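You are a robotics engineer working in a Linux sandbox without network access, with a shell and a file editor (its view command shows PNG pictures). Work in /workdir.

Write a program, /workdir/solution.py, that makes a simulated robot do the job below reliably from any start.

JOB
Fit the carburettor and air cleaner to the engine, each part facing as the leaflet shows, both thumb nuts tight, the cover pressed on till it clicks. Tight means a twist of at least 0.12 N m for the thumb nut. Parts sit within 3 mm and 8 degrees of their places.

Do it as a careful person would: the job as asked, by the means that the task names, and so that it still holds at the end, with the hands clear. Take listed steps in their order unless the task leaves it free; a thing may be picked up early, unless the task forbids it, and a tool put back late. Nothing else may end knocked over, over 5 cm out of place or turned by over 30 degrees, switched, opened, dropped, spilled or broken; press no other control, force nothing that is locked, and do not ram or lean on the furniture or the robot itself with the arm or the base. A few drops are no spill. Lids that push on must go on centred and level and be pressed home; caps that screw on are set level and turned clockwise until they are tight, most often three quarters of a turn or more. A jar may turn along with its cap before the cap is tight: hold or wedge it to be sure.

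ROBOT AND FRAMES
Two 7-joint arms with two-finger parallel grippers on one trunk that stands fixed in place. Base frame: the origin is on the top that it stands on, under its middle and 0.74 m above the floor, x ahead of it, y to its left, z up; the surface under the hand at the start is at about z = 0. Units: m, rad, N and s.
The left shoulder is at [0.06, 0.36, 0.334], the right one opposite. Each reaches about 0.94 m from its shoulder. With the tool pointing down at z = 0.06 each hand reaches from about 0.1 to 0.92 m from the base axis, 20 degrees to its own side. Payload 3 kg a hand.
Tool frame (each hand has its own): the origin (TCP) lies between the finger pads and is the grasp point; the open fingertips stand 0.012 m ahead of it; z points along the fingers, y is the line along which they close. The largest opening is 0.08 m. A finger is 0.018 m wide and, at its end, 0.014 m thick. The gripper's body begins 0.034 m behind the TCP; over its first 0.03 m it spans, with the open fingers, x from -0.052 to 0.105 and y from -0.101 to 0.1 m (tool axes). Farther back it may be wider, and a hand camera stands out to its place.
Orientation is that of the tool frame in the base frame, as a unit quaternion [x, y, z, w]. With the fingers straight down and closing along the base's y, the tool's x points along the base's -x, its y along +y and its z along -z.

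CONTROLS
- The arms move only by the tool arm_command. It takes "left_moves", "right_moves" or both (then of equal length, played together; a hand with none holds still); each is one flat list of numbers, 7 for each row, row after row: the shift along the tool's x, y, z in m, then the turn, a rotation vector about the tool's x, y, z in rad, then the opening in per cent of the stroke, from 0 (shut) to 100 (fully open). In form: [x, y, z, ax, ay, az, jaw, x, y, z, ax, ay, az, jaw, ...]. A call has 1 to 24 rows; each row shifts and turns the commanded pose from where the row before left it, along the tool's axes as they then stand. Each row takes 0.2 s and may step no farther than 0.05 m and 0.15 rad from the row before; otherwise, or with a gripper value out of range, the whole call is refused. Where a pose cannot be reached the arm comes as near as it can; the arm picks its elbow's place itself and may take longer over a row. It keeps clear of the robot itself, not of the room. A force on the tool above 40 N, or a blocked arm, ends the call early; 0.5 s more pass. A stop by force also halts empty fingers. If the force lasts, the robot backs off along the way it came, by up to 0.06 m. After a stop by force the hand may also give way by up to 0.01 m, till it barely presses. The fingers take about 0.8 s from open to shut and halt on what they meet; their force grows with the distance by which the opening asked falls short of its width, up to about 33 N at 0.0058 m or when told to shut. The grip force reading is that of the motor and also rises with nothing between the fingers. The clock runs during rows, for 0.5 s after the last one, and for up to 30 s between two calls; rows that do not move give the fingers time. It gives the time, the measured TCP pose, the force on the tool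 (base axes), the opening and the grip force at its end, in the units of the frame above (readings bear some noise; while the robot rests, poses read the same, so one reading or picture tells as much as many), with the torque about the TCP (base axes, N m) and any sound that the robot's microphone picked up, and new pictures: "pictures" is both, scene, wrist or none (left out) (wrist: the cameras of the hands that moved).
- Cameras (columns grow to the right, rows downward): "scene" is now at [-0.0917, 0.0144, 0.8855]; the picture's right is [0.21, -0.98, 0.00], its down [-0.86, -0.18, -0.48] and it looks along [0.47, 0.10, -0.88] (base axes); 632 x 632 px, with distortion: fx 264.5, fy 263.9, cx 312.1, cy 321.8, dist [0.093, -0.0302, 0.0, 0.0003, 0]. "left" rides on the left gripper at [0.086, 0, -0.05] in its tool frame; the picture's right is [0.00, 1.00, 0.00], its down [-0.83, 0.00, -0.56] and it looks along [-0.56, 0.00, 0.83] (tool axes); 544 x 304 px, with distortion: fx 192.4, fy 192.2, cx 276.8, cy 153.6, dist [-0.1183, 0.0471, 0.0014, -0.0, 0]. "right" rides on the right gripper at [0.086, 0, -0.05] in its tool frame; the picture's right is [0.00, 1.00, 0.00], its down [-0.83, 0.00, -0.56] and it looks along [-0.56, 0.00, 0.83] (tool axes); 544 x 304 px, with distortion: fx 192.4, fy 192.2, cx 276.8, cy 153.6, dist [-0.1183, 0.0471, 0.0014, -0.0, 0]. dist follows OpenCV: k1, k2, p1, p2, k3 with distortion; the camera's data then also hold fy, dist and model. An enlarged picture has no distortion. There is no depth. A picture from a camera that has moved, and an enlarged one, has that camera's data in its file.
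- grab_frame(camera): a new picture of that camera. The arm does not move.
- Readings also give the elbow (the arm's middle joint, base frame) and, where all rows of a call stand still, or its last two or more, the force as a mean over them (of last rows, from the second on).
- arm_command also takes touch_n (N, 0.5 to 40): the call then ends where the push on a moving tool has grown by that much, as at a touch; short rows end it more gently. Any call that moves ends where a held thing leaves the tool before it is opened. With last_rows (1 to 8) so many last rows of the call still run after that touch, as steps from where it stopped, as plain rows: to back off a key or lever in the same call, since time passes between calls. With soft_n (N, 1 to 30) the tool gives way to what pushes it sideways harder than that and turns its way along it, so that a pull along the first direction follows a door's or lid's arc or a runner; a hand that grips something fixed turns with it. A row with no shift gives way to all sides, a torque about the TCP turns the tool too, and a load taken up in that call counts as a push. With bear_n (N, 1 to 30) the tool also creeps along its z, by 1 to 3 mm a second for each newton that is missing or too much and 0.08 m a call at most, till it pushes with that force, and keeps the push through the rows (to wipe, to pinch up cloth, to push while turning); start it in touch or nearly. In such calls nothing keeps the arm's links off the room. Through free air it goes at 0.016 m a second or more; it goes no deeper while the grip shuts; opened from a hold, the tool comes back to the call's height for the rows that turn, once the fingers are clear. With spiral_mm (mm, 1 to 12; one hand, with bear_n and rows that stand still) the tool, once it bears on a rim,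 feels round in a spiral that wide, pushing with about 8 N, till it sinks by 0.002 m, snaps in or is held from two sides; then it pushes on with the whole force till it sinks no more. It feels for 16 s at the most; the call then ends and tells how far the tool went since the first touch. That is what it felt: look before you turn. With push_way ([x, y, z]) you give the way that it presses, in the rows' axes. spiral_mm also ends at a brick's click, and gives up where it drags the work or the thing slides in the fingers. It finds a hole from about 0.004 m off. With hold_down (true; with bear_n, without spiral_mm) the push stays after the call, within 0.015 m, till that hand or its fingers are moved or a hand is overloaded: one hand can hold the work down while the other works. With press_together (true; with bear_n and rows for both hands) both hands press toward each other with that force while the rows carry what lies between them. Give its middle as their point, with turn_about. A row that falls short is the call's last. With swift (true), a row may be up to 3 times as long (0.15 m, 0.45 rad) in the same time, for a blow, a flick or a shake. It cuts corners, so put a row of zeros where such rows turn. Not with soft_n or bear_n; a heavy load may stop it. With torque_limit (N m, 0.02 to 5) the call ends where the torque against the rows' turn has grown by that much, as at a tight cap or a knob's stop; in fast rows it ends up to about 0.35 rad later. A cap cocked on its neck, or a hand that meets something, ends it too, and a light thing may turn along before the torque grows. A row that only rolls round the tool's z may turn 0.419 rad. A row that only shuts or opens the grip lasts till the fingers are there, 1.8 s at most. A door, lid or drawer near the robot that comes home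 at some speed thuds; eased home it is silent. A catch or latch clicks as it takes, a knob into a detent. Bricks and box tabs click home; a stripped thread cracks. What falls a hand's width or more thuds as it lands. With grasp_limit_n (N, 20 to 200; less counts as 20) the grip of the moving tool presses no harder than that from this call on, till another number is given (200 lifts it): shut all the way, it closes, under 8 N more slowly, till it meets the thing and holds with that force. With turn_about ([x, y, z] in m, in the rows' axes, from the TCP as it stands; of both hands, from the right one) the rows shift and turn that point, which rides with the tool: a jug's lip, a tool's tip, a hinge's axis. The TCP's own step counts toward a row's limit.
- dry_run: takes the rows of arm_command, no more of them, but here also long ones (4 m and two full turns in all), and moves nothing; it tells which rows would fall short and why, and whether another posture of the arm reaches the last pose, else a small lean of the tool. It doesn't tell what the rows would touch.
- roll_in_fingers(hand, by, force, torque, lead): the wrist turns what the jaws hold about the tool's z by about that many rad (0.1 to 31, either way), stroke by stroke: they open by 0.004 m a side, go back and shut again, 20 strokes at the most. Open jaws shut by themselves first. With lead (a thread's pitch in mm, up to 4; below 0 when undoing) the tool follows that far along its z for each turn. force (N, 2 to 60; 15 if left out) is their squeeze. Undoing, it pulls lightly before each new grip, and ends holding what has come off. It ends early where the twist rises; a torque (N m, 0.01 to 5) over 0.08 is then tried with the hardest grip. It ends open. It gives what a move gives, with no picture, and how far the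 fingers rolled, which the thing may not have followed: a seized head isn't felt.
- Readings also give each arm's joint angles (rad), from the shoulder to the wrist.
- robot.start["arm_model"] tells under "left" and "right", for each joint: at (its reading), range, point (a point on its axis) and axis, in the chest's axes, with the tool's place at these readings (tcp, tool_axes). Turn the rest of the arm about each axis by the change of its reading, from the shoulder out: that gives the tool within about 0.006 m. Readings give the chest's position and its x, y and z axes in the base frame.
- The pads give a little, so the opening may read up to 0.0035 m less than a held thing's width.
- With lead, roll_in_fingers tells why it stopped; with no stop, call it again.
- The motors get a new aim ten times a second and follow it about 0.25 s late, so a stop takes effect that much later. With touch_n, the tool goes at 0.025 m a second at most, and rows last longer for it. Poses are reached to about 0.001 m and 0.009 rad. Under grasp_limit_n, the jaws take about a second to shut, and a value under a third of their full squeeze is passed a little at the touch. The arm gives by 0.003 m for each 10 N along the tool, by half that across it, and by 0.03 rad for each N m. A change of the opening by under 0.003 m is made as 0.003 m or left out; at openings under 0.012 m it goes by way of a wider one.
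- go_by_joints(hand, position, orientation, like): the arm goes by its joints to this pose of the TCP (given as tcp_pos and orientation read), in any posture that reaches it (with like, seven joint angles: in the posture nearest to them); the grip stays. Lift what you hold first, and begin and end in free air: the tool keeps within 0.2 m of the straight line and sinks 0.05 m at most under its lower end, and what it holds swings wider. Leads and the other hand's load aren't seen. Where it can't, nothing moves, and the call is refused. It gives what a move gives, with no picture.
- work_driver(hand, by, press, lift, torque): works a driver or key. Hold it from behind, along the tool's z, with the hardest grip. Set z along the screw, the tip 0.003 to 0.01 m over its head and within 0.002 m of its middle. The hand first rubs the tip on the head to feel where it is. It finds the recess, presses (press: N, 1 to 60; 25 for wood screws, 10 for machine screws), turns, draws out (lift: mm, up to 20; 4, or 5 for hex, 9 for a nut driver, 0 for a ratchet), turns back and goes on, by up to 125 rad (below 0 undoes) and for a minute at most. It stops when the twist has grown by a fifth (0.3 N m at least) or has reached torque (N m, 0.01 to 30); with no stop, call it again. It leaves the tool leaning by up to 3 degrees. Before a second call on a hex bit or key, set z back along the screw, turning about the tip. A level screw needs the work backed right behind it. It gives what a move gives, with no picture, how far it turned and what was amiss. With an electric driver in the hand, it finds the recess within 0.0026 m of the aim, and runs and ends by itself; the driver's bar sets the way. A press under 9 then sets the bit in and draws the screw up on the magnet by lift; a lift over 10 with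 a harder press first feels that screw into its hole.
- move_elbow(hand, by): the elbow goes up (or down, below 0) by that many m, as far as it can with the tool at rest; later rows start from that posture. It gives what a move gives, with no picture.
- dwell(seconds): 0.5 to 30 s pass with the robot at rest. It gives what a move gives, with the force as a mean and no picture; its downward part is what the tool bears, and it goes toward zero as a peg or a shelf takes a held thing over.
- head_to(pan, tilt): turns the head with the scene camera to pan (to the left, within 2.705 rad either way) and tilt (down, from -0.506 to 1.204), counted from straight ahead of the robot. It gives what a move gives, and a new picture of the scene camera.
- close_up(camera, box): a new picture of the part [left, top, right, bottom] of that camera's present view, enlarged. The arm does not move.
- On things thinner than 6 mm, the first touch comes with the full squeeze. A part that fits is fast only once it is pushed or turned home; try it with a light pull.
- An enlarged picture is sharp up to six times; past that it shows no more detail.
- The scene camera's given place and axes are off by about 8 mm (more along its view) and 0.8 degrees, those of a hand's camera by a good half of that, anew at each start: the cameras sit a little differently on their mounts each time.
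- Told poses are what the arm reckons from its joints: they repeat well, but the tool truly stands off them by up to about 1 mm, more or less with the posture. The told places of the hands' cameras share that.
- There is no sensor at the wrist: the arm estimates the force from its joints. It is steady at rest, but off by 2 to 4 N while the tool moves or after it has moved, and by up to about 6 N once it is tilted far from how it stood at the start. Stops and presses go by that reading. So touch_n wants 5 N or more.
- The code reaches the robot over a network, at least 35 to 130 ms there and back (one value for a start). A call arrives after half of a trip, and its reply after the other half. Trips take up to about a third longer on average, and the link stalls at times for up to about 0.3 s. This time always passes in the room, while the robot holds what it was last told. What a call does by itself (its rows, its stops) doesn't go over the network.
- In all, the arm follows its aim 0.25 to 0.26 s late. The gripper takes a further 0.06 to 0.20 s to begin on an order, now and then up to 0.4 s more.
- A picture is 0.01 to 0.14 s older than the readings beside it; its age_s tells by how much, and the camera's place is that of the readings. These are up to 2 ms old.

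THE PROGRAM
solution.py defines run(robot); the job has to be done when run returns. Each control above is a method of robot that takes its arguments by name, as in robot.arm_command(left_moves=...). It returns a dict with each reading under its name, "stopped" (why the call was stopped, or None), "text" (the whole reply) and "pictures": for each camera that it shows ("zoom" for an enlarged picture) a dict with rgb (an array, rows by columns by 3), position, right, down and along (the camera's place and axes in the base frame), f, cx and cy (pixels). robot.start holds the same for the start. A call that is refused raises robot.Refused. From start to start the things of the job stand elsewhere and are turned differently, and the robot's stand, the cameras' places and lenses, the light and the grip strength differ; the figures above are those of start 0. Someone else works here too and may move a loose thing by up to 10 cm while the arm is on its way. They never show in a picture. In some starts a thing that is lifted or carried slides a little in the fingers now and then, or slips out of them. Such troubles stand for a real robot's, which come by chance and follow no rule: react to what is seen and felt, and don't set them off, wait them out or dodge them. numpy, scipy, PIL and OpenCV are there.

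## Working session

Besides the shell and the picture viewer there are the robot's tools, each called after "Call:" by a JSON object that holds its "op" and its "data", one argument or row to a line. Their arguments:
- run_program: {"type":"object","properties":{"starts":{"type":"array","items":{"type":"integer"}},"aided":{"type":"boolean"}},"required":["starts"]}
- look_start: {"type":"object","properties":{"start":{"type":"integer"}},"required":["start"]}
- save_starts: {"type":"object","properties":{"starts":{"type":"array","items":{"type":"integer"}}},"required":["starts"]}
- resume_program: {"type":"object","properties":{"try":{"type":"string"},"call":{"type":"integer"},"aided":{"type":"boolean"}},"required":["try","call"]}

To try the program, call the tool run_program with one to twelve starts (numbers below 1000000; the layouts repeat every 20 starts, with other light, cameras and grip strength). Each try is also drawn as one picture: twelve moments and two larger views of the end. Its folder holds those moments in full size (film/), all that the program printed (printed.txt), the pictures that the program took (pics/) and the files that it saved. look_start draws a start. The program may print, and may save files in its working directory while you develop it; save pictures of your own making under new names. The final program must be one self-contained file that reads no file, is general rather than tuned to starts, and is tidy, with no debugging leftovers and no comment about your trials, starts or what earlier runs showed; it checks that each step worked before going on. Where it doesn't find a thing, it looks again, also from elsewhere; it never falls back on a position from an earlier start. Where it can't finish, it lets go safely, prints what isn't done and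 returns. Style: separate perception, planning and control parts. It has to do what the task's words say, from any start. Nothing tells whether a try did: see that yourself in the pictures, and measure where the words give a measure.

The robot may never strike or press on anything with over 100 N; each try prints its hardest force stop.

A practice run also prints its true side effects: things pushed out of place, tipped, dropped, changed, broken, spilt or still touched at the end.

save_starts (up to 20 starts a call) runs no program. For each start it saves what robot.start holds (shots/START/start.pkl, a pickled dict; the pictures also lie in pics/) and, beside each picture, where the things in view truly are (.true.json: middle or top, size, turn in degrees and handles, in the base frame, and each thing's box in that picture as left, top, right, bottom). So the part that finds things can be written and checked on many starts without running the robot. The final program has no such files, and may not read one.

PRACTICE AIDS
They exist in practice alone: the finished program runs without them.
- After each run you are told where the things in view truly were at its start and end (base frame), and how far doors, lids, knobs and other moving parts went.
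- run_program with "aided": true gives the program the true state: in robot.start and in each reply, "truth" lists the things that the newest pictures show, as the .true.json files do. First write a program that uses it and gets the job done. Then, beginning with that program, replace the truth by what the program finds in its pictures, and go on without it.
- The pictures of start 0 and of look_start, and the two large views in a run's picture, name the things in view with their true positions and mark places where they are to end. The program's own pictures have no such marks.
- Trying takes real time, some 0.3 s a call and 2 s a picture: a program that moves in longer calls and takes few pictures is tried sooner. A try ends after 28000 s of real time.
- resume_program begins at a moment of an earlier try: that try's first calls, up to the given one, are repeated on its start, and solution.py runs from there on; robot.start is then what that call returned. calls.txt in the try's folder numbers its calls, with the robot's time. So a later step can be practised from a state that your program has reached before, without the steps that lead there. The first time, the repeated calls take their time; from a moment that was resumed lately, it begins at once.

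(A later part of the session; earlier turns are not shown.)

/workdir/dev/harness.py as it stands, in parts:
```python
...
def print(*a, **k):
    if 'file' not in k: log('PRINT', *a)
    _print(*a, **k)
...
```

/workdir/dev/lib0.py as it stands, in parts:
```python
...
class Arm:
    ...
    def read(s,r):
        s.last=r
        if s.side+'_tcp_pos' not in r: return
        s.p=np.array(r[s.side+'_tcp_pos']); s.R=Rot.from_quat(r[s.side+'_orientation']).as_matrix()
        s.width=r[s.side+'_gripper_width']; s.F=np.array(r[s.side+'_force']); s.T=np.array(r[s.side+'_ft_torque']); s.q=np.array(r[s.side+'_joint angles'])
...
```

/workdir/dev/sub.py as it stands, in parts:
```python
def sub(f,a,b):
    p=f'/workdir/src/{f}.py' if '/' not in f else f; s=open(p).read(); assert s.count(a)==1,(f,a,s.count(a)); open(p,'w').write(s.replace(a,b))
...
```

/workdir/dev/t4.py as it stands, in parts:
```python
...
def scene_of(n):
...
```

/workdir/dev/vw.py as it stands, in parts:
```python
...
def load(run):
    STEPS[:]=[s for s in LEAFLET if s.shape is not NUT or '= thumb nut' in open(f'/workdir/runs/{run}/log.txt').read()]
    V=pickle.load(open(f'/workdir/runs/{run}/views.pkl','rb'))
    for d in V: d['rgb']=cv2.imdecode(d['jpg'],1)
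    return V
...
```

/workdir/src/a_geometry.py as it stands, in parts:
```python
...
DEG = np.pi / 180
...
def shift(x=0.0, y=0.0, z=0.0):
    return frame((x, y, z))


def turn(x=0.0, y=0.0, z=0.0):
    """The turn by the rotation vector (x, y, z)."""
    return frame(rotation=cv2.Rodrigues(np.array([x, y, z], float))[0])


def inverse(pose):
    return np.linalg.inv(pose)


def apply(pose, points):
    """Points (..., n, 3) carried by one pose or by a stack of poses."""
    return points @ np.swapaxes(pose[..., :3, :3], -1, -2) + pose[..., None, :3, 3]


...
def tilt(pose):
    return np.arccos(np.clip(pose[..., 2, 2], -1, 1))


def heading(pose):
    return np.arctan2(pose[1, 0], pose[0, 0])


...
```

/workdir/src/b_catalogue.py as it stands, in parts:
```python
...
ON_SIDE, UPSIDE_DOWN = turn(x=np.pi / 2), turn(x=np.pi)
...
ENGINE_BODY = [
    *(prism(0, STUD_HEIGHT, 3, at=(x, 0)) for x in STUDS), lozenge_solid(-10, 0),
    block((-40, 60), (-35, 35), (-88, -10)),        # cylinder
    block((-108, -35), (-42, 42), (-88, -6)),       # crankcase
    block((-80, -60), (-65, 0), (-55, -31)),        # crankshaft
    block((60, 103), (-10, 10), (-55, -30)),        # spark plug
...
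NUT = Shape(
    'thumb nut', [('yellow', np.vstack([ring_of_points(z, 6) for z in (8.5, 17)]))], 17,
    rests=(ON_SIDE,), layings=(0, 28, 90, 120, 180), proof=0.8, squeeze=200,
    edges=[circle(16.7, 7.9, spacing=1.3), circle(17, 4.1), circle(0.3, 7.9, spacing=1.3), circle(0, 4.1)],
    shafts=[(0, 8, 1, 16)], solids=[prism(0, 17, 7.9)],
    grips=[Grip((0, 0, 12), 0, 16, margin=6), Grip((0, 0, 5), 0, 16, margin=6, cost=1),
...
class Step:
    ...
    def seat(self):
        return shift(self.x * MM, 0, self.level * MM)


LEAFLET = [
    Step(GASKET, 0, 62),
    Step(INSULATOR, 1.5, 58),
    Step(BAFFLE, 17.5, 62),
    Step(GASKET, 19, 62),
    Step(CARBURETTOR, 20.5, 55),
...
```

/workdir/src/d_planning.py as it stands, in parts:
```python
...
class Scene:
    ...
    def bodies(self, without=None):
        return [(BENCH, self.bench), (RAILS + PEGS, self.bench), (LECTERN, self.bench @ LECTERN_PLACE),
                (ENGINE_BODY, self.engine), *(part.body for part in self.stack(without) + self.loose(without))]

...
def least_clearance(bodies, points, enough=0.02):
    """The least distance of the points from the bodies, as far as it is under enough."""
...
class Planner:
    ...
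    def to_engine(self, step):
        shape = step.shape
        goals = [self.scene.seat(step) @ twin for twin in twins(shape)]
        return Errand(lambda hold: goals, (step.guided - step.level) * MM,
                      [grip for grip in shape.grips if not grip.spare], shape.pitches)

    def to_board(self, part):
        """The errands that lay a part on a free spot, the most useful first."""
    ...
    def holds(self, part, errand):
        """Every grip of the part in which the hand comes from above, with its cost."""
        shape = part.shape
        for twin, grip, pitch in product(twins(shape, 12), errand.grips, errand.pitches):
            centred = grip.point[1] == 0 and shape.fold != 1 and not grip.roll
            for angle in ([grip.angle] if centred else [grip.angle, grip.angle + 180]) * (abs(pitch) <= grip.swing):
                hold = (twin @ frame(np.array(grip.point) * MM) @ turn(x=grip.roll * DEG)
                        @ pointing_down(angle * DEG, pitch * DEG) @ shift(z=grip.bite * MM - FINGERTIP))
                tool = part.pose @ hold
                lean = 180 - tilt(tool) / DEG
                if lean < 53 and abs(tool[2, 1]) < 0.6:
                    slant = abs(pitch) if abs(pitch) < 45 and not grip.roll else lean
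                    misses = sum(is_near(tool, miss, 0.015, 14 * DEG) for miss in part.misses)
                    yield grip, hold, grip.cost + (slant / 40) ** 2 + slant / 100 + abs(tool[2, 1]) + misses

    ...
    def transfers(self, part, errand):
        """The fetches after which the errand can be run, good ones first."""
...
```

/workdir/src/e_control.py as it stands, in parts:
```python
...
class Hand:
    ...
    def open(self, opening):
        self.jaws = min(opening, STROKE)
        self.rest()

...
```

```bash
cd /workdir && cat dev/harness.py dev/build.sh dev/x4.py dev/t4.py dev/sub.py dev/ev.sh dev/lg.sh
```

```text
# ---------------- development harness (not part of the final program) ----------------
import pickle, time, traceback, os, sys
np.set_printoptions(precision=1, suppress=True, linewidth=220)
START = int(os.getcwd().rsplit('start', 1)[-1]) if 'start' in os.getcwd() else -1
VIEWS, STATE = [], {'t': 0.0, 'truth': None, 'job': None}
NAMES = {'gasket': 'intake gasket', 'carburettor': 'new carburettor', 'filter element': 'pleated element', 'engine': 'short engine'}
def log(*a):
    with open('log.txt', 'a') as f: print('%6.1f' % STATE['t'], *a, file=f)
def extra(r):
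    skip = ('time_s', 'left_', 'right_', 'chest', 'head', 'left joints', 'right joints', 'truth')
    return ' | '.join(l for l in r['text'].split('\n') if l and not l.startswith(skip))[:400]
class Spy:
    def __init__(s, robot): s.r, s.start, s.Refused, s.n = robot, robot.start, robot.Refused, 0
    def __getattr__(s, name):
        def call(**k):
            s.n += 1
            try: r = getattr(s.r, name)(**k)
            except s.Refused as e:
                log('#%d' % s.n, name, 'REFUSED', e); raise
            STATE['t'] = r.get('time_s', STATE['t'])
            if name == 'close_up': STATE['truth'] = r.get('truth'); return r
            if name == 'dry_run':
                if 'every row is in reach' not in r['text']: log('#%d' % s.n, 'DRY', r['text'][:500].replace('\n', ' | '))
                return r
            if s.n == 1: log(sorted(r))
            side = k.get('hand') or ('left' if 'left_moves' in k else 'right')
            o = {a: b for a, b in k.items() if a not in ('left_moves', 'right_moves', 'hand', 'position', 'orientation', 'like')}
            log('#%d' % s.n, side[0], name[:3], len(k.get(side + '_moves', [])) // 7, o or '', 'p', np.array(r[side + '_tcp_pos']) * 1000, 'F', np.array(r[side + '_force']),
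                'w %.1f g %.0f' % (r[side + '_gripper_width'] * 1000, r[side + '_grip_force']), 'q', np.array(r[side + '_joint angles']), extra(r))
            return r
        return call
_look = Hand.look
def look(self, *a, **k):
    v = _look(self, *a, **k); v.index = len(VIEWS); v.truth = STATE['truth']
    VIEWS.append(dict(jpg=cv2.imencode('.png', v.rgb, [cv2.IMWRITE_PNG_COMPRESSION, 1])[1], f=v.focal, cx=v.centre[0], cy=v.centre[1], tool=self.pose, width=self.opening, mount=self.mount, cast=self.cast,
                      side=self.side, tag=sys._getframe(2 if sys._getframe(1).f_code.co_name == 'look_at' else 1).f_code.co_name, truth=v.truth, t=STATE['t'], fits=[]))
    return v
Hand.look = look
DEPTH = [0]
def spy_fit(fn):
    def call(shape, views, *a, **k):
        DEPTH[0] += 1
        try: s = fn(shape, views, *a, **k)
        finally: DEPTH[0] -= 1
        if DEPTH[0] == 0:
            v = views[-1] if isinstance(views, list) else views
            c = apply(s.pose, shape.middle[None])[0]; msg = ''
            ts = [t for t in v.truth or [] if t['name'] == NAMES.get(shape.name, shape.name)]
            if ts:
                t = min(ts, key=lambda t: np.linalg.norm(c - t['centre'])); tc = np.array(t['centre'])
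                if shape.name == 'engine': tc += (0, -0.005, 0.008)
                if shape is BAFFLE: tc[2] -= 0.0112
                if shape is CARBURETTOR: tc -= s.pose[:3, :3] @ np.array([-0.002, -0.0075, 0])
                msg = 'ERR %s true tilt %s yaw %s' % ((c - tc) * 1000, t['tilt'], t['yaw'])
            log('   v%d' % v.index, sys._getframe(1).f_code.co_name, fn.__name__, shape.name, 'sup %.2f col %.2f' % (s.support, s.colour), c * 1000, 'tilt %.1f yaw %.1f' % (tilt(s.pose) / DEG, heading(s.pose) / DEG), msg)
            screens = k.get('screens', next((x for x in a if isinstance(x, list) and x and isinstance(x[0], tuple)), ()))
            VIEWS[v.index]['fits'].append((shape.name if shape.name != 'engine' else len(STATE['job'].scene.stack()), s.pose, s.support, s.colour, screens))
        return s
    return call
match, identify, track, settle, refine = map(spy_fit, (match, identify, track, settle, refine))
_find_mount = find_mount
def find_mount(shape, views, flanges):
    DEPTH[0] += 1
    r = _find_mount(shape, views, flanges); sup = [refine(shape, [v], r[1], PINNED / 100).support for v in views]
    DEPTH[0] -= 1
    log('MOUNT', step_between(CAMERA_MOUNT, r[0]) * 1000, 'flange', r[1][:3, 3] * 1000, 'yaw %.2f' % (heading(r[1]) / DEG), 'support%', np.array(sup) * 100)
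    return r
_approach = Job.approach
def approach(self, part, fetch):
    log('PLAN', part.shape.name, fetch.side, 'angle', fetch.grip.angle, 'relpitch %.0f tilt %.0f cost %.2f' % (180 - tilt(fetch.hold) / DEG, 180 - tilt(part.pose @ fetch.hold) / DEG, fetch.cost), fetch.joints)
    return _approach(self, part, fetch)
Job.approach = approach
_init = Job.__init__
def init(self, robot): _init(self, robot); STATE['job'] = self
Job.__init__ = init
_fit = Job.fit
def fit(self, step):
    log('=====', step.shape.name, 'cpu %.1f' % time.process_time(), 'real %.0f' % (time.time() - T0))
    try: return _fit(self, step)
    finally: pickle.dump(VIEWS, open('views.pkl', 'wb'))
Job.fit = fit
_print = print
def print(*a, **k):
    if 'file' not in k: log('PRINT', *a)
    _print(*a, **k)
T0 = time.time()
_run = run
def run(robot):
    try: _run(Spy(robot))
    except Exception:
        log(traceback.format_exc()); _print(traceback.format_exc()[-300:])
    log('END cpu %.1f' % time.process_time(), 'real %.0f' % (time.time() - T0))
    pickle.dump(VIEWS, open('views.pkl', 'wb'))
#!/bin/bash
# build.sh final | build.sh [extra files]
cd /workdir
if [ "$1" = final ]; then cat src/[a-f]_*.py > solution.py; else cat src/[a-f]_*.py dev/harness.py "$@" > solution.py; fi
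python3 -c "import ast;ast.parse(open('/workdir/solution.py').read())" && wc -l solution.py
# stress: the jaws let go in mid-carry
RNG = np.random.default_rng(START + 1000)
NUTS = START % 3 == 0
if NUTS:
    del LEAFLET[8:]
    DROPS = {6: 2, 7: 2, int(RNG.integers(6)): 1}
    Job.tighten = lambda self, part, nut: None
else:
    LEAFLET[:] = [s for s in LEAFLET if s.shape is not NUT]
    DROPS = {int(k): 1 for k in RNG.choice(9, 5, replace=False)}
_withdraw = Job.withdraw
def withdraw(self):
    k = len(self.done)
    if sys._getframe(1).f_code.co_name != 'pick' or not DROPS.get(k): return _withdraw(self)
    DROPS[k] -= 1; hand, load, u = self.hand, self.load, RNG.random()
    if u < 0.3:
        hand.glide(self.way_out[0], between(self.way_out[0], self.way_out[1], RNG.uniform(0.5, 1)))
    elif u < 0.6:
        hand.glide(*self.way_out[:2], between(self.way_out[1], self.way_out[2], RNG.uniform(0.2, 1)))
    else:
        _withdraw(self)
        d = self.planner.delivery(hand.side, load.part, load.grip, load.hold, self.planner.to_engine(LEAFLET[k]))
        if d: hand.travel(between(hand.aim, d.gate, RNG.uniform(0, 0.7)), hand.joints)
    log('DROP', load.part.shape.name, hand.pose[:3, 3] * 1000)
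    hand.open(load.grip.opening); hand.shut(200)
    raise Setback('(test) let go')
Job.withdraw = withdraw
exec(open('/workdir/dev/off.py').read())
import os
L=pickle.load(open('dev/layouts.pkl','rb'))
def scene_of(n):
    T=L[n]; y0=[t for t in T if t['name']=='filter base'][0]['centre'][1]+.195; y0=round(y0*20)/20
    sc=Scene(); sc.engine=sc.bench=shift(.375,y0,.098)@turn(z=-np.pi/2)
    for name,sh in SH.items():
        ts=[t for t in T if t['name']==name]
        for part,t in zip([p for p in sc.parts if p.shape is sh],ts):
            c=np.array(t['centre'])
            if sh is BAFFLE: c[2]=.02
            lean=turn(y=-t['tilt']*DEG) if c[0]<.4 else turn(y=t['tilt']*DEG)
            if sh in(COVER,ELEMENT) and abs(c[1]-y0)>.37 and .25<c[0]<.5: lean=turn(x=t['tilt']*DEG)
            if sh is NUT and t['tilt']>60: part.pose=frame(c)@turn(z=t['yaw']*DEG)@ON_SIDE@frame(-sh.middle); continue
            part.pose=frame(c)@lean@turn(z=t['yaw']*DEG)@frame(-sh.middle)
    return sc
if __name__=='__main__':
  for n in map(int,sys.argv[1:]):
    sc=scene_of(n); pl=Planner(pickle.load(open(f'shots/{n}/start.pkl','rb')),sc); print('layout',n)
    for step,part in zip(LEAFLET,sc.parts):
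        if part.pose is None: print('  missing',step.shape.name); part.pose=sc.seat(step); part.step=step; continue
        t0=time.time(); seat=sc.seat(step)
        for kind,errand in enumerate([pl.to_engine(step)]+pl.to_board(part)):
            f=next(pl.transfers(part,errand),None)
            if f:
                d=pl.delivery(f.side,part,f.grip,f.hold,errand); g=part.pose@f.hold
                print('  %-17s %.1fs kind %d %-5s ang %3d relpitch %3.0f tilt %2.0f cost %.2f+%.2f drop %2.0f back %3.0f'%(step.shape.name,time.time()-t0,kind,f.side,f.grip.angle,180-tilt(f.hold)/DEG,180-tilt(g)/DEG,f.cost,d.cost,d.drop*1000,np.linalg.norm((d.gate-d.goal@f.hold)[:2,3])*1000),f.joints.round(1),d.goal[:3,3]*1000 if kind else '')
                break
        else: print('  %-17s %.1fs NONE'%(step.shape.name,time.time()-t0))
        part.pose=seat; part.step=step
        if os.environ.get('PUSH') and step.shape is not NUT:
            w=pl.push('left',part); print('       push',w and ((w.goal[:3,3]-sc.engine[:3,3])*1000-(0,0,12),w.drop*1000-step.shape.height*1000))
def sub(f,a,b):
    p=f'/workdir/src/{f}.py' if '/' not in f else f; s=open(p).read(); assert s.count(a)==1,(f,a,s.count(a)); open(p,'w').write(s.replace(a,b))
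def cut(f,a,b,new):
    p=f'/workdir/src/{f}.py'; s=open(p).read(); i=s.index(a); j=s.index(b,i); open(p,'w').write(s[:i]+new+s[j:])
#!/bin/bash
# ev.sh RUN t0 t1 : events only
sed 's/ q \[[^]]*\]//; s/  */ /g; s/\[ /[/g; s/stopped in row/STOP/; s/the force on the tool changed by as much as was asked.*/touch/; s/; the commanded pose.*//; s/true tilt/T/' /workdir/runs/$1/log.txt | awk -v a=${2:-0} -v b=${3:-9999} '($1+0>=a && $1+0<=b)' | grep -E "${G:-PLAN|PRINT|STOP|stopped|heard|REFUSED|DRY|=====| v[0-9]+ }" | grep -v -E "${X:-pick refine|genexpr}" | cut -c1-${W:-170}
#!/bin/bash
# lg.sh RUN_START [from] [to]  compact log between sim times
sed 's/ q \[[^]]*\]//; s/  */ /g; s/stopped in row/STOP row/; s/the force on the tool changed by as much as was asked.*/touch/; s/true tilt.*//' /workdir/runs/$1/log.txt | awk -v a=${2:-0} -v b=${3:-9999} '($1+0>=a && $1+0<=b) || $1+0==0' | cut -c1-${W:-200}
```

```bash
cd /workdir && python3 - <<'E'
exec(open('dev/sub.py').read())
sub('d_planning','''            for angle in ([grip.angle] if centred else [grip.angle, grip.angle + 180]) * (abs(pitch) <= grip.swing):
''','''            if abs(pitch) > grip.swing:
                continue
            for angle in [grip.angle] if centred else [grip.angle, grip.angle + 180]:
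''')
E
cat dev/off.py; (python3 dev/t4.py 0 1 2 3 4 5 6 7 8 9 > /tmp/a.txt 2>&1 &  python3 dev/t4.py 10 11 12 13 14 15 16 17 18 19 > /tmp/b.txt 2>&1; wait); cat /tmp/a.txt /tmp/b.txt | grep -E "layout|kind [1-9]|NONE|missing|Error|Trace|tilt [3-9][0-9]" | cut -c1-170
```

```text
import pickle,sys,time,glob
exec(''.join(open(f'/workdir/src/{n}.py').read() for n in('a_geometry','b_catalogue','c_perception','d_planning')))
np.set_printoptions(precision=2,suppress=True,linewidth=170)
SH={'intake gasket':GASKET,'insulator block':INSULATOR,'baffle plate':BAFFLE,'new carburettor':CARBURETTOR,'filter base':BASE,'thumb nut':NUT,'pleated element':ELEMENT,'pre-filter sleeve':SLEEVE,'filter cover':COVER,'short engine':ENGINE}
def mk(z,mount=None): return View(z,frame(z['p'],z['R']),z['width'],CAMERA_MOUNT if mount is None else mount,np.zeros(3,np.float32))
def overlay(view,shape,pose,up=2,screens=()):
    im=cv2.resize(view.rgb,None,fx=up,fy=up,interpolation=cv2.INTER_CUBIC)
    e=visible_edges(shape,pose,view,screens); px,n=project_edges(view,inverse(view.camera)@pose,e)
    pixel=view.pixel_size(pose[:3,3]); off,f=nearest_edges(view,px,n,max(0.7e-3/pixel,1.5)); g=max(1,.35e-3/pixel)
    for p,o,k in zip(px,off,f): cv2.circle(im,tuple(np.round(((p+.5)*up-.5)*16).astype(int)),20,(0,255,255) if k and abs(o)<1.3*g else (255,0,255),-1,cv2.LINE_AA,4)
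    return im,(px+.5)*up
def crop(im,px,size=300,pad=0.12):
    lo,hi=px.min(0),px.max(0); c=(lo+hi)/2; h=max(hi-lo)*(.5+pad); s=size/2/h
    return cv2.warpAffine(im,np.array([[s,0,size/2-s*c[0]],[0,s,size/2-s*c[1]]]),(size,size),flags=cv2.INTER_AREA)
def tile(ims,cols,name='pics/a.png'):
    ims=list(ims)
    while len(ims)%cols: ims.append(ims[0]*0)
    cv2.imwrite('/workdir/'+name,np.vstack([np.hstack(ims[k:k+cols]) for k in range(0,len(ims),cols)])[...,::-1])
def label(im,t):
    im=im.copy(); cv2.putText(im,t,(3,13),0,0.45,(0,0,0),3); cv2.putText(im,t,(3,13),0,0.45,(255,255,255),1); return im
layout 0
  insulator block   1.2s kind 1 left  ang  27 relpitch  60 tilt 40 cost 4.14+0.13 drop  7 back  86 [-1.8  0.6  2.2  2.5 -0.8  1.8  0.2] [415. 490.  10.]
  thumb nut         1.4s kind 3 right ang   0 relpitch  97 tilt  7 cost 2.01+0.06 drop  0 back   0 [ 1.2  0.1 -0.   2.   0.1  1.1  1.1] [ 415.   -110.     17.79]
layout 1
  insulator block   0.5s kind 0 left  ang  27 relpitch  52 tilt 38 cost 2.84+0.33 drop 21 back  76 [-0.4 -0.3  0.3  2.4 -0.2  1.6 -0.3] 
  filter cover      0.3s kind 0 right ang   0 relpitch  32 tilt 32 cost 1.65+0.02 drop  0 back 100 [ 0.2 -0.3  0.   2.4  0.   1.6  0.1] 
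layout 2
  insulator block   0.9s kind 1 left  ang  90 relpitch  60 tilt 39 cost 3.18+0.16 drop  8 back  70 [-0.2 -0.2 -0.2  2.4  0.1  1.6 -0.1] [295. 310.  10.]
  thumb nut         0.3s kind 0 right ang   0 relpitch  32 tilt 32 cost 2.66+0.02 drop  0 back  19 [ 2.1 -0.2 -0.7  2.4 -0.9  0.9 -1.3] 
layout 3
  insulator block   0.6s kind 0 left  ang   0 relpitch  52 tilt 42 cost 2.53+0.41 drop 25 back  79 [ 0.5 -0.2 -0.2  2.3  0.1  1.7  0.2] 
layout 4
  filter cover      0.3s kind 0 right ang   0 relpitch  32 tilt 32 cost 1.74+0.02 drop  0 back 100 [-0.2 -0.3  0.   2.4  0.   1.6  0. ] 
layout 5
layout 6
  filter cover      0.3s kind 0 right ang   0 relpitch  32 tilt 32 cost 1.64+0.01 drop  0 back 100 [ 0.2 -0.3 -0.   2.4 -0.   1.6  0. ] 
layout 7
layout 8
  insulator block   0.6s kind 0 left  ang -27 relpitch  52 tilt 37 cost 2.73+0.41 drop 21 back  76 [-0.2 -0.2 -0.1  2.4  0.1  1.6 -0. ] 
layout 9
layout 10
  insulator block   0.6s kind 0 left  ang   0 relpitch  32 tilt 32 cost 2.03+0.49 drop 28 back  55 [-0.3 -0.3  0.   2.4 -0.1  1.5 -0.2] 
layout 11
layout 12
layout 13
  insulator block   0.5s kind 0 left  ang  27 relpitch  52 tilt 38 cost 2.58+0.35 drop 22 back  76 [ 0.4 -0.2 -0.   2.3 -0.   1.6  0.1] 
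  filter cover      0.3s kind 0 right ang   0 relpitch  32 tilt 36 cost 1.68+0.01 drop  0 back 100 [-0.2 -0.3 -0.1  2.4  0.2  1.6  0.1] 
layout 14
  insulator block   0.9s kind 1 left  ang  90 relpitch  60 tilt 40 cost 3.08+0.15 drop  8 back  70 [-0.2 -0.2 -0.1  2.3  0.   1.7 -0.1] [335. 310.  10.]
layout 15
layout 16
layout 17
layout 18
  insulator block   0.4s kind 0 left  ang  90 relpitch  52 tilt 30 cost 2.39+0.08 drop  1 back  59 [ 0.9 -0.3 -0.1  2.4  0.1  1.5  0.5] 
layout 19
  missing thumb nut
```

```bash
cd /workdir
cat > dev/t25.py <<'E'
import sys
sys.argv, args = sys.argv[:1], sys.argv[1:]
__name__='x'
exec(open('/workdir/dev/t4.py').read())
rng=np.random.default_rng(int(args[0]))
for it in range(int(args[1])):
    n=int(rng.integers(19)); k=int(rng.choice([0,1,2,4,4,5,6,6,8,9,10]))
    sc=scene_of(n); pl=Planner(pickle.load(open(f'shots/{n}/start.pkl','rb')),sc)
    for step,part in list(zip(LEAFLET,sc.parts))[:k]: part.pose=sc.seat(step); part.step=step
    part,step=sc.parts[k],LEAFLET[k]; sh=part.shape
    for _ in range(1000):
        x,y=rng.uniform(-.2,.2),rng.uniform(-.14,.14)
        R=turn(z=rng.uniform(0,6.28))@(ON_SIDE if sh is NUT and rng.random()<.8 else np.eye(4))
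        p=sc.engine@shift(x,y,-.088+.0005-apply(R,sh.hull)[:,2].min())@R
        near=least_clearance([(ENGINE_BODY,sc.engine)],apply(p,sh.hull),.05)
        if least_clearance(sc.bodies(part)[1:],apply(p,sh.hull))>0.0005 and near<0.03: break
    else: continue
    part.pose=p; t0=time.time(); res='NONE'
    for kind,errand in enumerate([pl.to_engine(step)]+pl.to_board(part)):
        f=next(pl.transfers(part,errand),None)
        if f: res='kind %d ang %d roll %d'%(kind,f.grip.angle,f.grip.roll); break
    print('%-18s L%d at %4.0f %4.0f gap %2.0f yaw %4.0f tilt %3.0f %4.1fs'%(sh.name,n,x*1000,y*1000,near*1000,heading(inverse(sc.engine)@p)/DEG,tilt(p)/DEG,time.time()-t0),res,flush=True)
E
nohup python3 dev/t25.py 1 500 > /tmp/mc1.txt 2>&1 &
sleep 30; cat /tmp/mc1.txt; dev/build.sh
```

```text
filter base        L8 at -167   99 gap 21 yaw  -50 tilt   0  0.2s kind 0 ang -45 roll 0
pre-filter sleeve  L15 at   36 -133 gap 15 yaw -118 tilt   0  0.7s kind 0 ang 0 roll 0
filter cover       L8 at  133 -122 gap 12 yaw  -63 tilt   0  0.3s kind 0 ang 0 roll 0
insulator block    L8 at   17  -85 gap  1 yaw   -2 tilt   0  0.5s kind 0 ang 90 roll 0
baffle plate       L1 at  -97 -120 gap 20 yaw   93 tilt   0  0.2s kind 0 ang 0 roll 0
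filter element     L17 at  145   65 gap  9 yaw -143 tilt   0  0.5s kind 0 ang 0 roll 0
carburettor        L4 at    4 -100 gap  5 yaw -102 tilt   0  0.3s kind 1 ang 0 roll 0
carburettor        L18 at   69   97 gap  8 yaw  -22 tilt   0  0.2s kind 0 ang 90 roll 0
gasket             L16 at   98 -104 gap 10 yaw  -70 tilt   0  0.3s NONE
pre-filter sleeve  L6 at   -1 -130 gap 11 yaw  -60 tilt   0  0.6s kind 0 ang 0 roll 0
gasket             L10 at  -80   88 gap  4 yaw  168 tilt   0  0.2s kind 0 ang 90 roll 0
carburettor        L7 at   91  103 gap 16 yaw   18 tilt   0  0.2s kind 0 ang 90 roll 0
thumb nut          L7 at -137  -63 gap 17 yaw  151 tilt  90  1.5s kind 3 ang 0 roll 0
filter element     L5 at  -31  117 gap  6 yaw  -52 tilt   0  0.3s kind 0 ang 0 roll 0
baffle plate       L15 at   21  119 gap 24 yaw    1 tilt   0  0.2s kind 0 ang 90 roll 0
insulator block    L15 at  -55  107 gap 12 yaw   75 tilt   0  0.4s kind 0 ang 0 roll 0
thumb nut          L2 at  117   49 gap 20 yaw  152 tilt  90  1.8s kind 2 ang 0 roll 0
insulator block    L1 at  100 -116 gap 22 yaw  112 tilt   0  0.5s kind 0 ang 27 roll 0
baffle plate       L17 at  -69  125 gap 24 yaw  -12 tilt   0  0.2s kind 0 ang 90 roll 0
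filter cover       L11 at -183   91 gap 30 yaw  -23 tilt   0  0.4s kind 0 ang 0 roll 0
pre-filter sleeve  L16 at  132  111 gap  9 yaw   98 tilt   0  0.5s kind 0 ang 0 roll 0
filter cover       L7 at  -27 -139 gap 13 yaw   76 tilt   0  0.3s kind 0 ang 0 roll 0
filter element     L3 at   -1 -113 gap  2 yaw -175 tilt   0  0.4s kind 0 ang 0 roll 0
filter element     L1 at   33 -120 gap  9 yaw -136 tilt   0  0.4s kind 0 ang 0 roll 0
filter element     L16 at -123  116 gap 12 yaw  -10 tilt   0  0.3s kind 0 ang 0 roll 0
thumb nut          L2 at   57   84 gap 15 yaw  144 tilt  90  0.6s kind 2 ang 0 roll 0
filter cover       L7 at  165  -99 gap 22 yaw  -10 tilt   0  0.3s kind 0 ang 0 roll 0
baffle plate       L17 at   70 -123 gap 16 yaw  -59 tilt   0  0.2s kind 0 ang 0 roll 0
filter cover       L15 at  135 -137 gap 25 yaw  170 tilt   0  0.3s kind 0 ang 0 roll 0
thumb nut          L15 at -123  -37 gap  7 yaw    6 tilt  90  0.9s kind 3 ang 0 roll 90
gasket             L16 at  -64  120 gap 29 yaw  -51 tilt   0  0.2s kind 0 ang -27 roll 0
carburettor        L14 at  145  -26 gap 27 yaw   53 tilt   0  0.2s kind 0 ang 90 roll 0
gasket             L18 at    8  118 gap 23 yaw  -79 tilt   0  0.2s kind 0 ang 0 roll 0
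insulator block    L15 at -110   91 gap 11 yaw -138 tilt   0  0.4s kind 0 ang 27 roll 0
filter base        L3 at  154   44 gap  4 yaw  -30 tilt   0  0.1s kind 0 ang 45 roll 0
carburettor        L15 at -127  -73 gap  7 yaw -107 tilt   0  0.3s kind 1 ang 112 roll 0
baffle plate       L7 at -126   99 gap 12 yaw  -42 tilt   0  0.2s kind 0 ang 0 roll 0
thumb nut          L9 at -108   69 gap  6 yaw  -15 tilt  90  0.6s NONE
thumb nut          L15 at -120  -66 gap 17 yaw  -42 tilt   0  0.3s kind 0 ang 0 roll 0
insulator block    L5 at  -14  108 gap 15 yaw -121 tilt   0  0.4s kind 0 ang 0 roll 0
insulator block    L18 at    2  122 gap 27 yaw   74 tilt   0  0.4s kind 0 ang 0 roll 0
insulator block    L16 at  -26  -90 gap  6 yaw   13 tilt   0  0.5s kind 0 ang -77 roll 0
filter element     L18 at  176   18 gap 28 yaw  -36 tilt   0  0.5s kind 0 ang 0 roll 0
filter cover       L17 at   14 -134 gap  8 yaw  -19 tilt   0  0.2s kind 0 ang 0 roll 0
insulator block    L6 at   81  103 gap 15 yaw   39 tilt   0  0.3s kind 0 ang 0 roll 0
filter base        L4 at  146  100 gap  6 yaw  -45 tilt   0  0.2s kind 0 ang 0 roll 0
baffle plate       L9 at -136  114 gap 25 yaw  -26 tilt   0  0.2s kind 0 ang 90 roll 0
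thumb nut          L10 at   31   91 gap  7 yaw   29 tilt  90  0.9s kind 3 ang 0 roll 0
carburettor        L5 at   14  102 gap 12 yaw   26 tilt   0  0.1s kind 0 ang 90 roll 0
thumb nut          L7 at -104   74 gap  1 yaw   90 tilt  90  0.9s kind 3 ang 0 roll 90
gasket             L1 at  -54  106 gap 14 yaw   57 tilt   0  0.2s kind 0 ang 0 roll 0
gasket             L15 at  129  -27 gap 15 yaw  133 tilt   0  0.2s kind 0 ang 0 roll 0
insulator block    L11 at -146   69 gap 27 yaw -116 tilt   0  0.4s kind 0 ang 27 roll 0
carburettor        L0 at   59  124 gap 29 yaw  -57 tilt   0  0.1s kind 0 ang 90 roll 0
thumb nut          L13 at   45  -93 gap 25 yaw  -24 tilt  90  0.5s NONE
filter base        L14 at   40 -128 gap  2 yaw   19 tilt   0  0.1s kind 0 ang 45 roll 0
carburettor        L2 at  147  -27 gap 17 yaw  -53 tilt   0  0.2s kind 0 ang 90 roll 0
insulator block    L6 at   -9   90 gap  1 yaw  -41 tilt   0  0.4s kind 0 ang -27 roll 0
gasket             L9 at   99   96 gap  9 yaw -142 tilt   0  0.2s kind 0 ang 0 roll 0
thumb nut          L13 at  -84  -96 gap 14 yaw -176 tilt  90  1.6s kind 3 ang 0 roll 0
baffle plate       L15 at  -72 -107 gap  4 yaw  -31 tilt   0  0.2s kind 0 ang 90 roll 0
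insulator block    L10 at   36  -94 gap  4 yaw   49 tilt   0  0.4s kind 0 ang 27 roll 0
baffle plate       L3 at -151   86 gap 26 yaw   69 tilt   0  0.2s kind 0 ang 0 roll 0
carburettor        L7 at    5 -119 gap 25 yaw  -91 tilt   0  0.3s kind 1 ang 0 roll 0
thumb nut          L3 at   78  -90 gap 24 yaw   10 tilt  90  1.4s kind 2 ang 0 roll 0
insulator block    L17 at  101  -86 gap  5 yaw   37 tilt   0  0.4s kind 0 ang -27 roll 0
gasket             L12 at  -16 -105 gap 10 yaw   90 tilt   0  0.3s kind 0 ang 27 roll 0
carburettor        L6 at   41 -117 gap 26 yaw -149 tilt   0  0.2s kind 0 ang 90 roll 0
gasket             L1 at   76 -105 gap 21 yaw -176 tilt   0  0.3s kind 0 ang 90 roll 0
filter element     L12 at -135   93 gap  4 yaw  -20 tilt   0  0.4s kind 0 ang 0 roll 0
baffle plate       L7 at  -44 -120 gap 19 yaw  -84 tilt   0  0.2s kind 0 ang 0 roll 0
filter cover       L3 at  114 -128 gap  7 yaw  -41 tilt   0  0.4s kind 0 ang 0 roll 0
1909 solution.py
```

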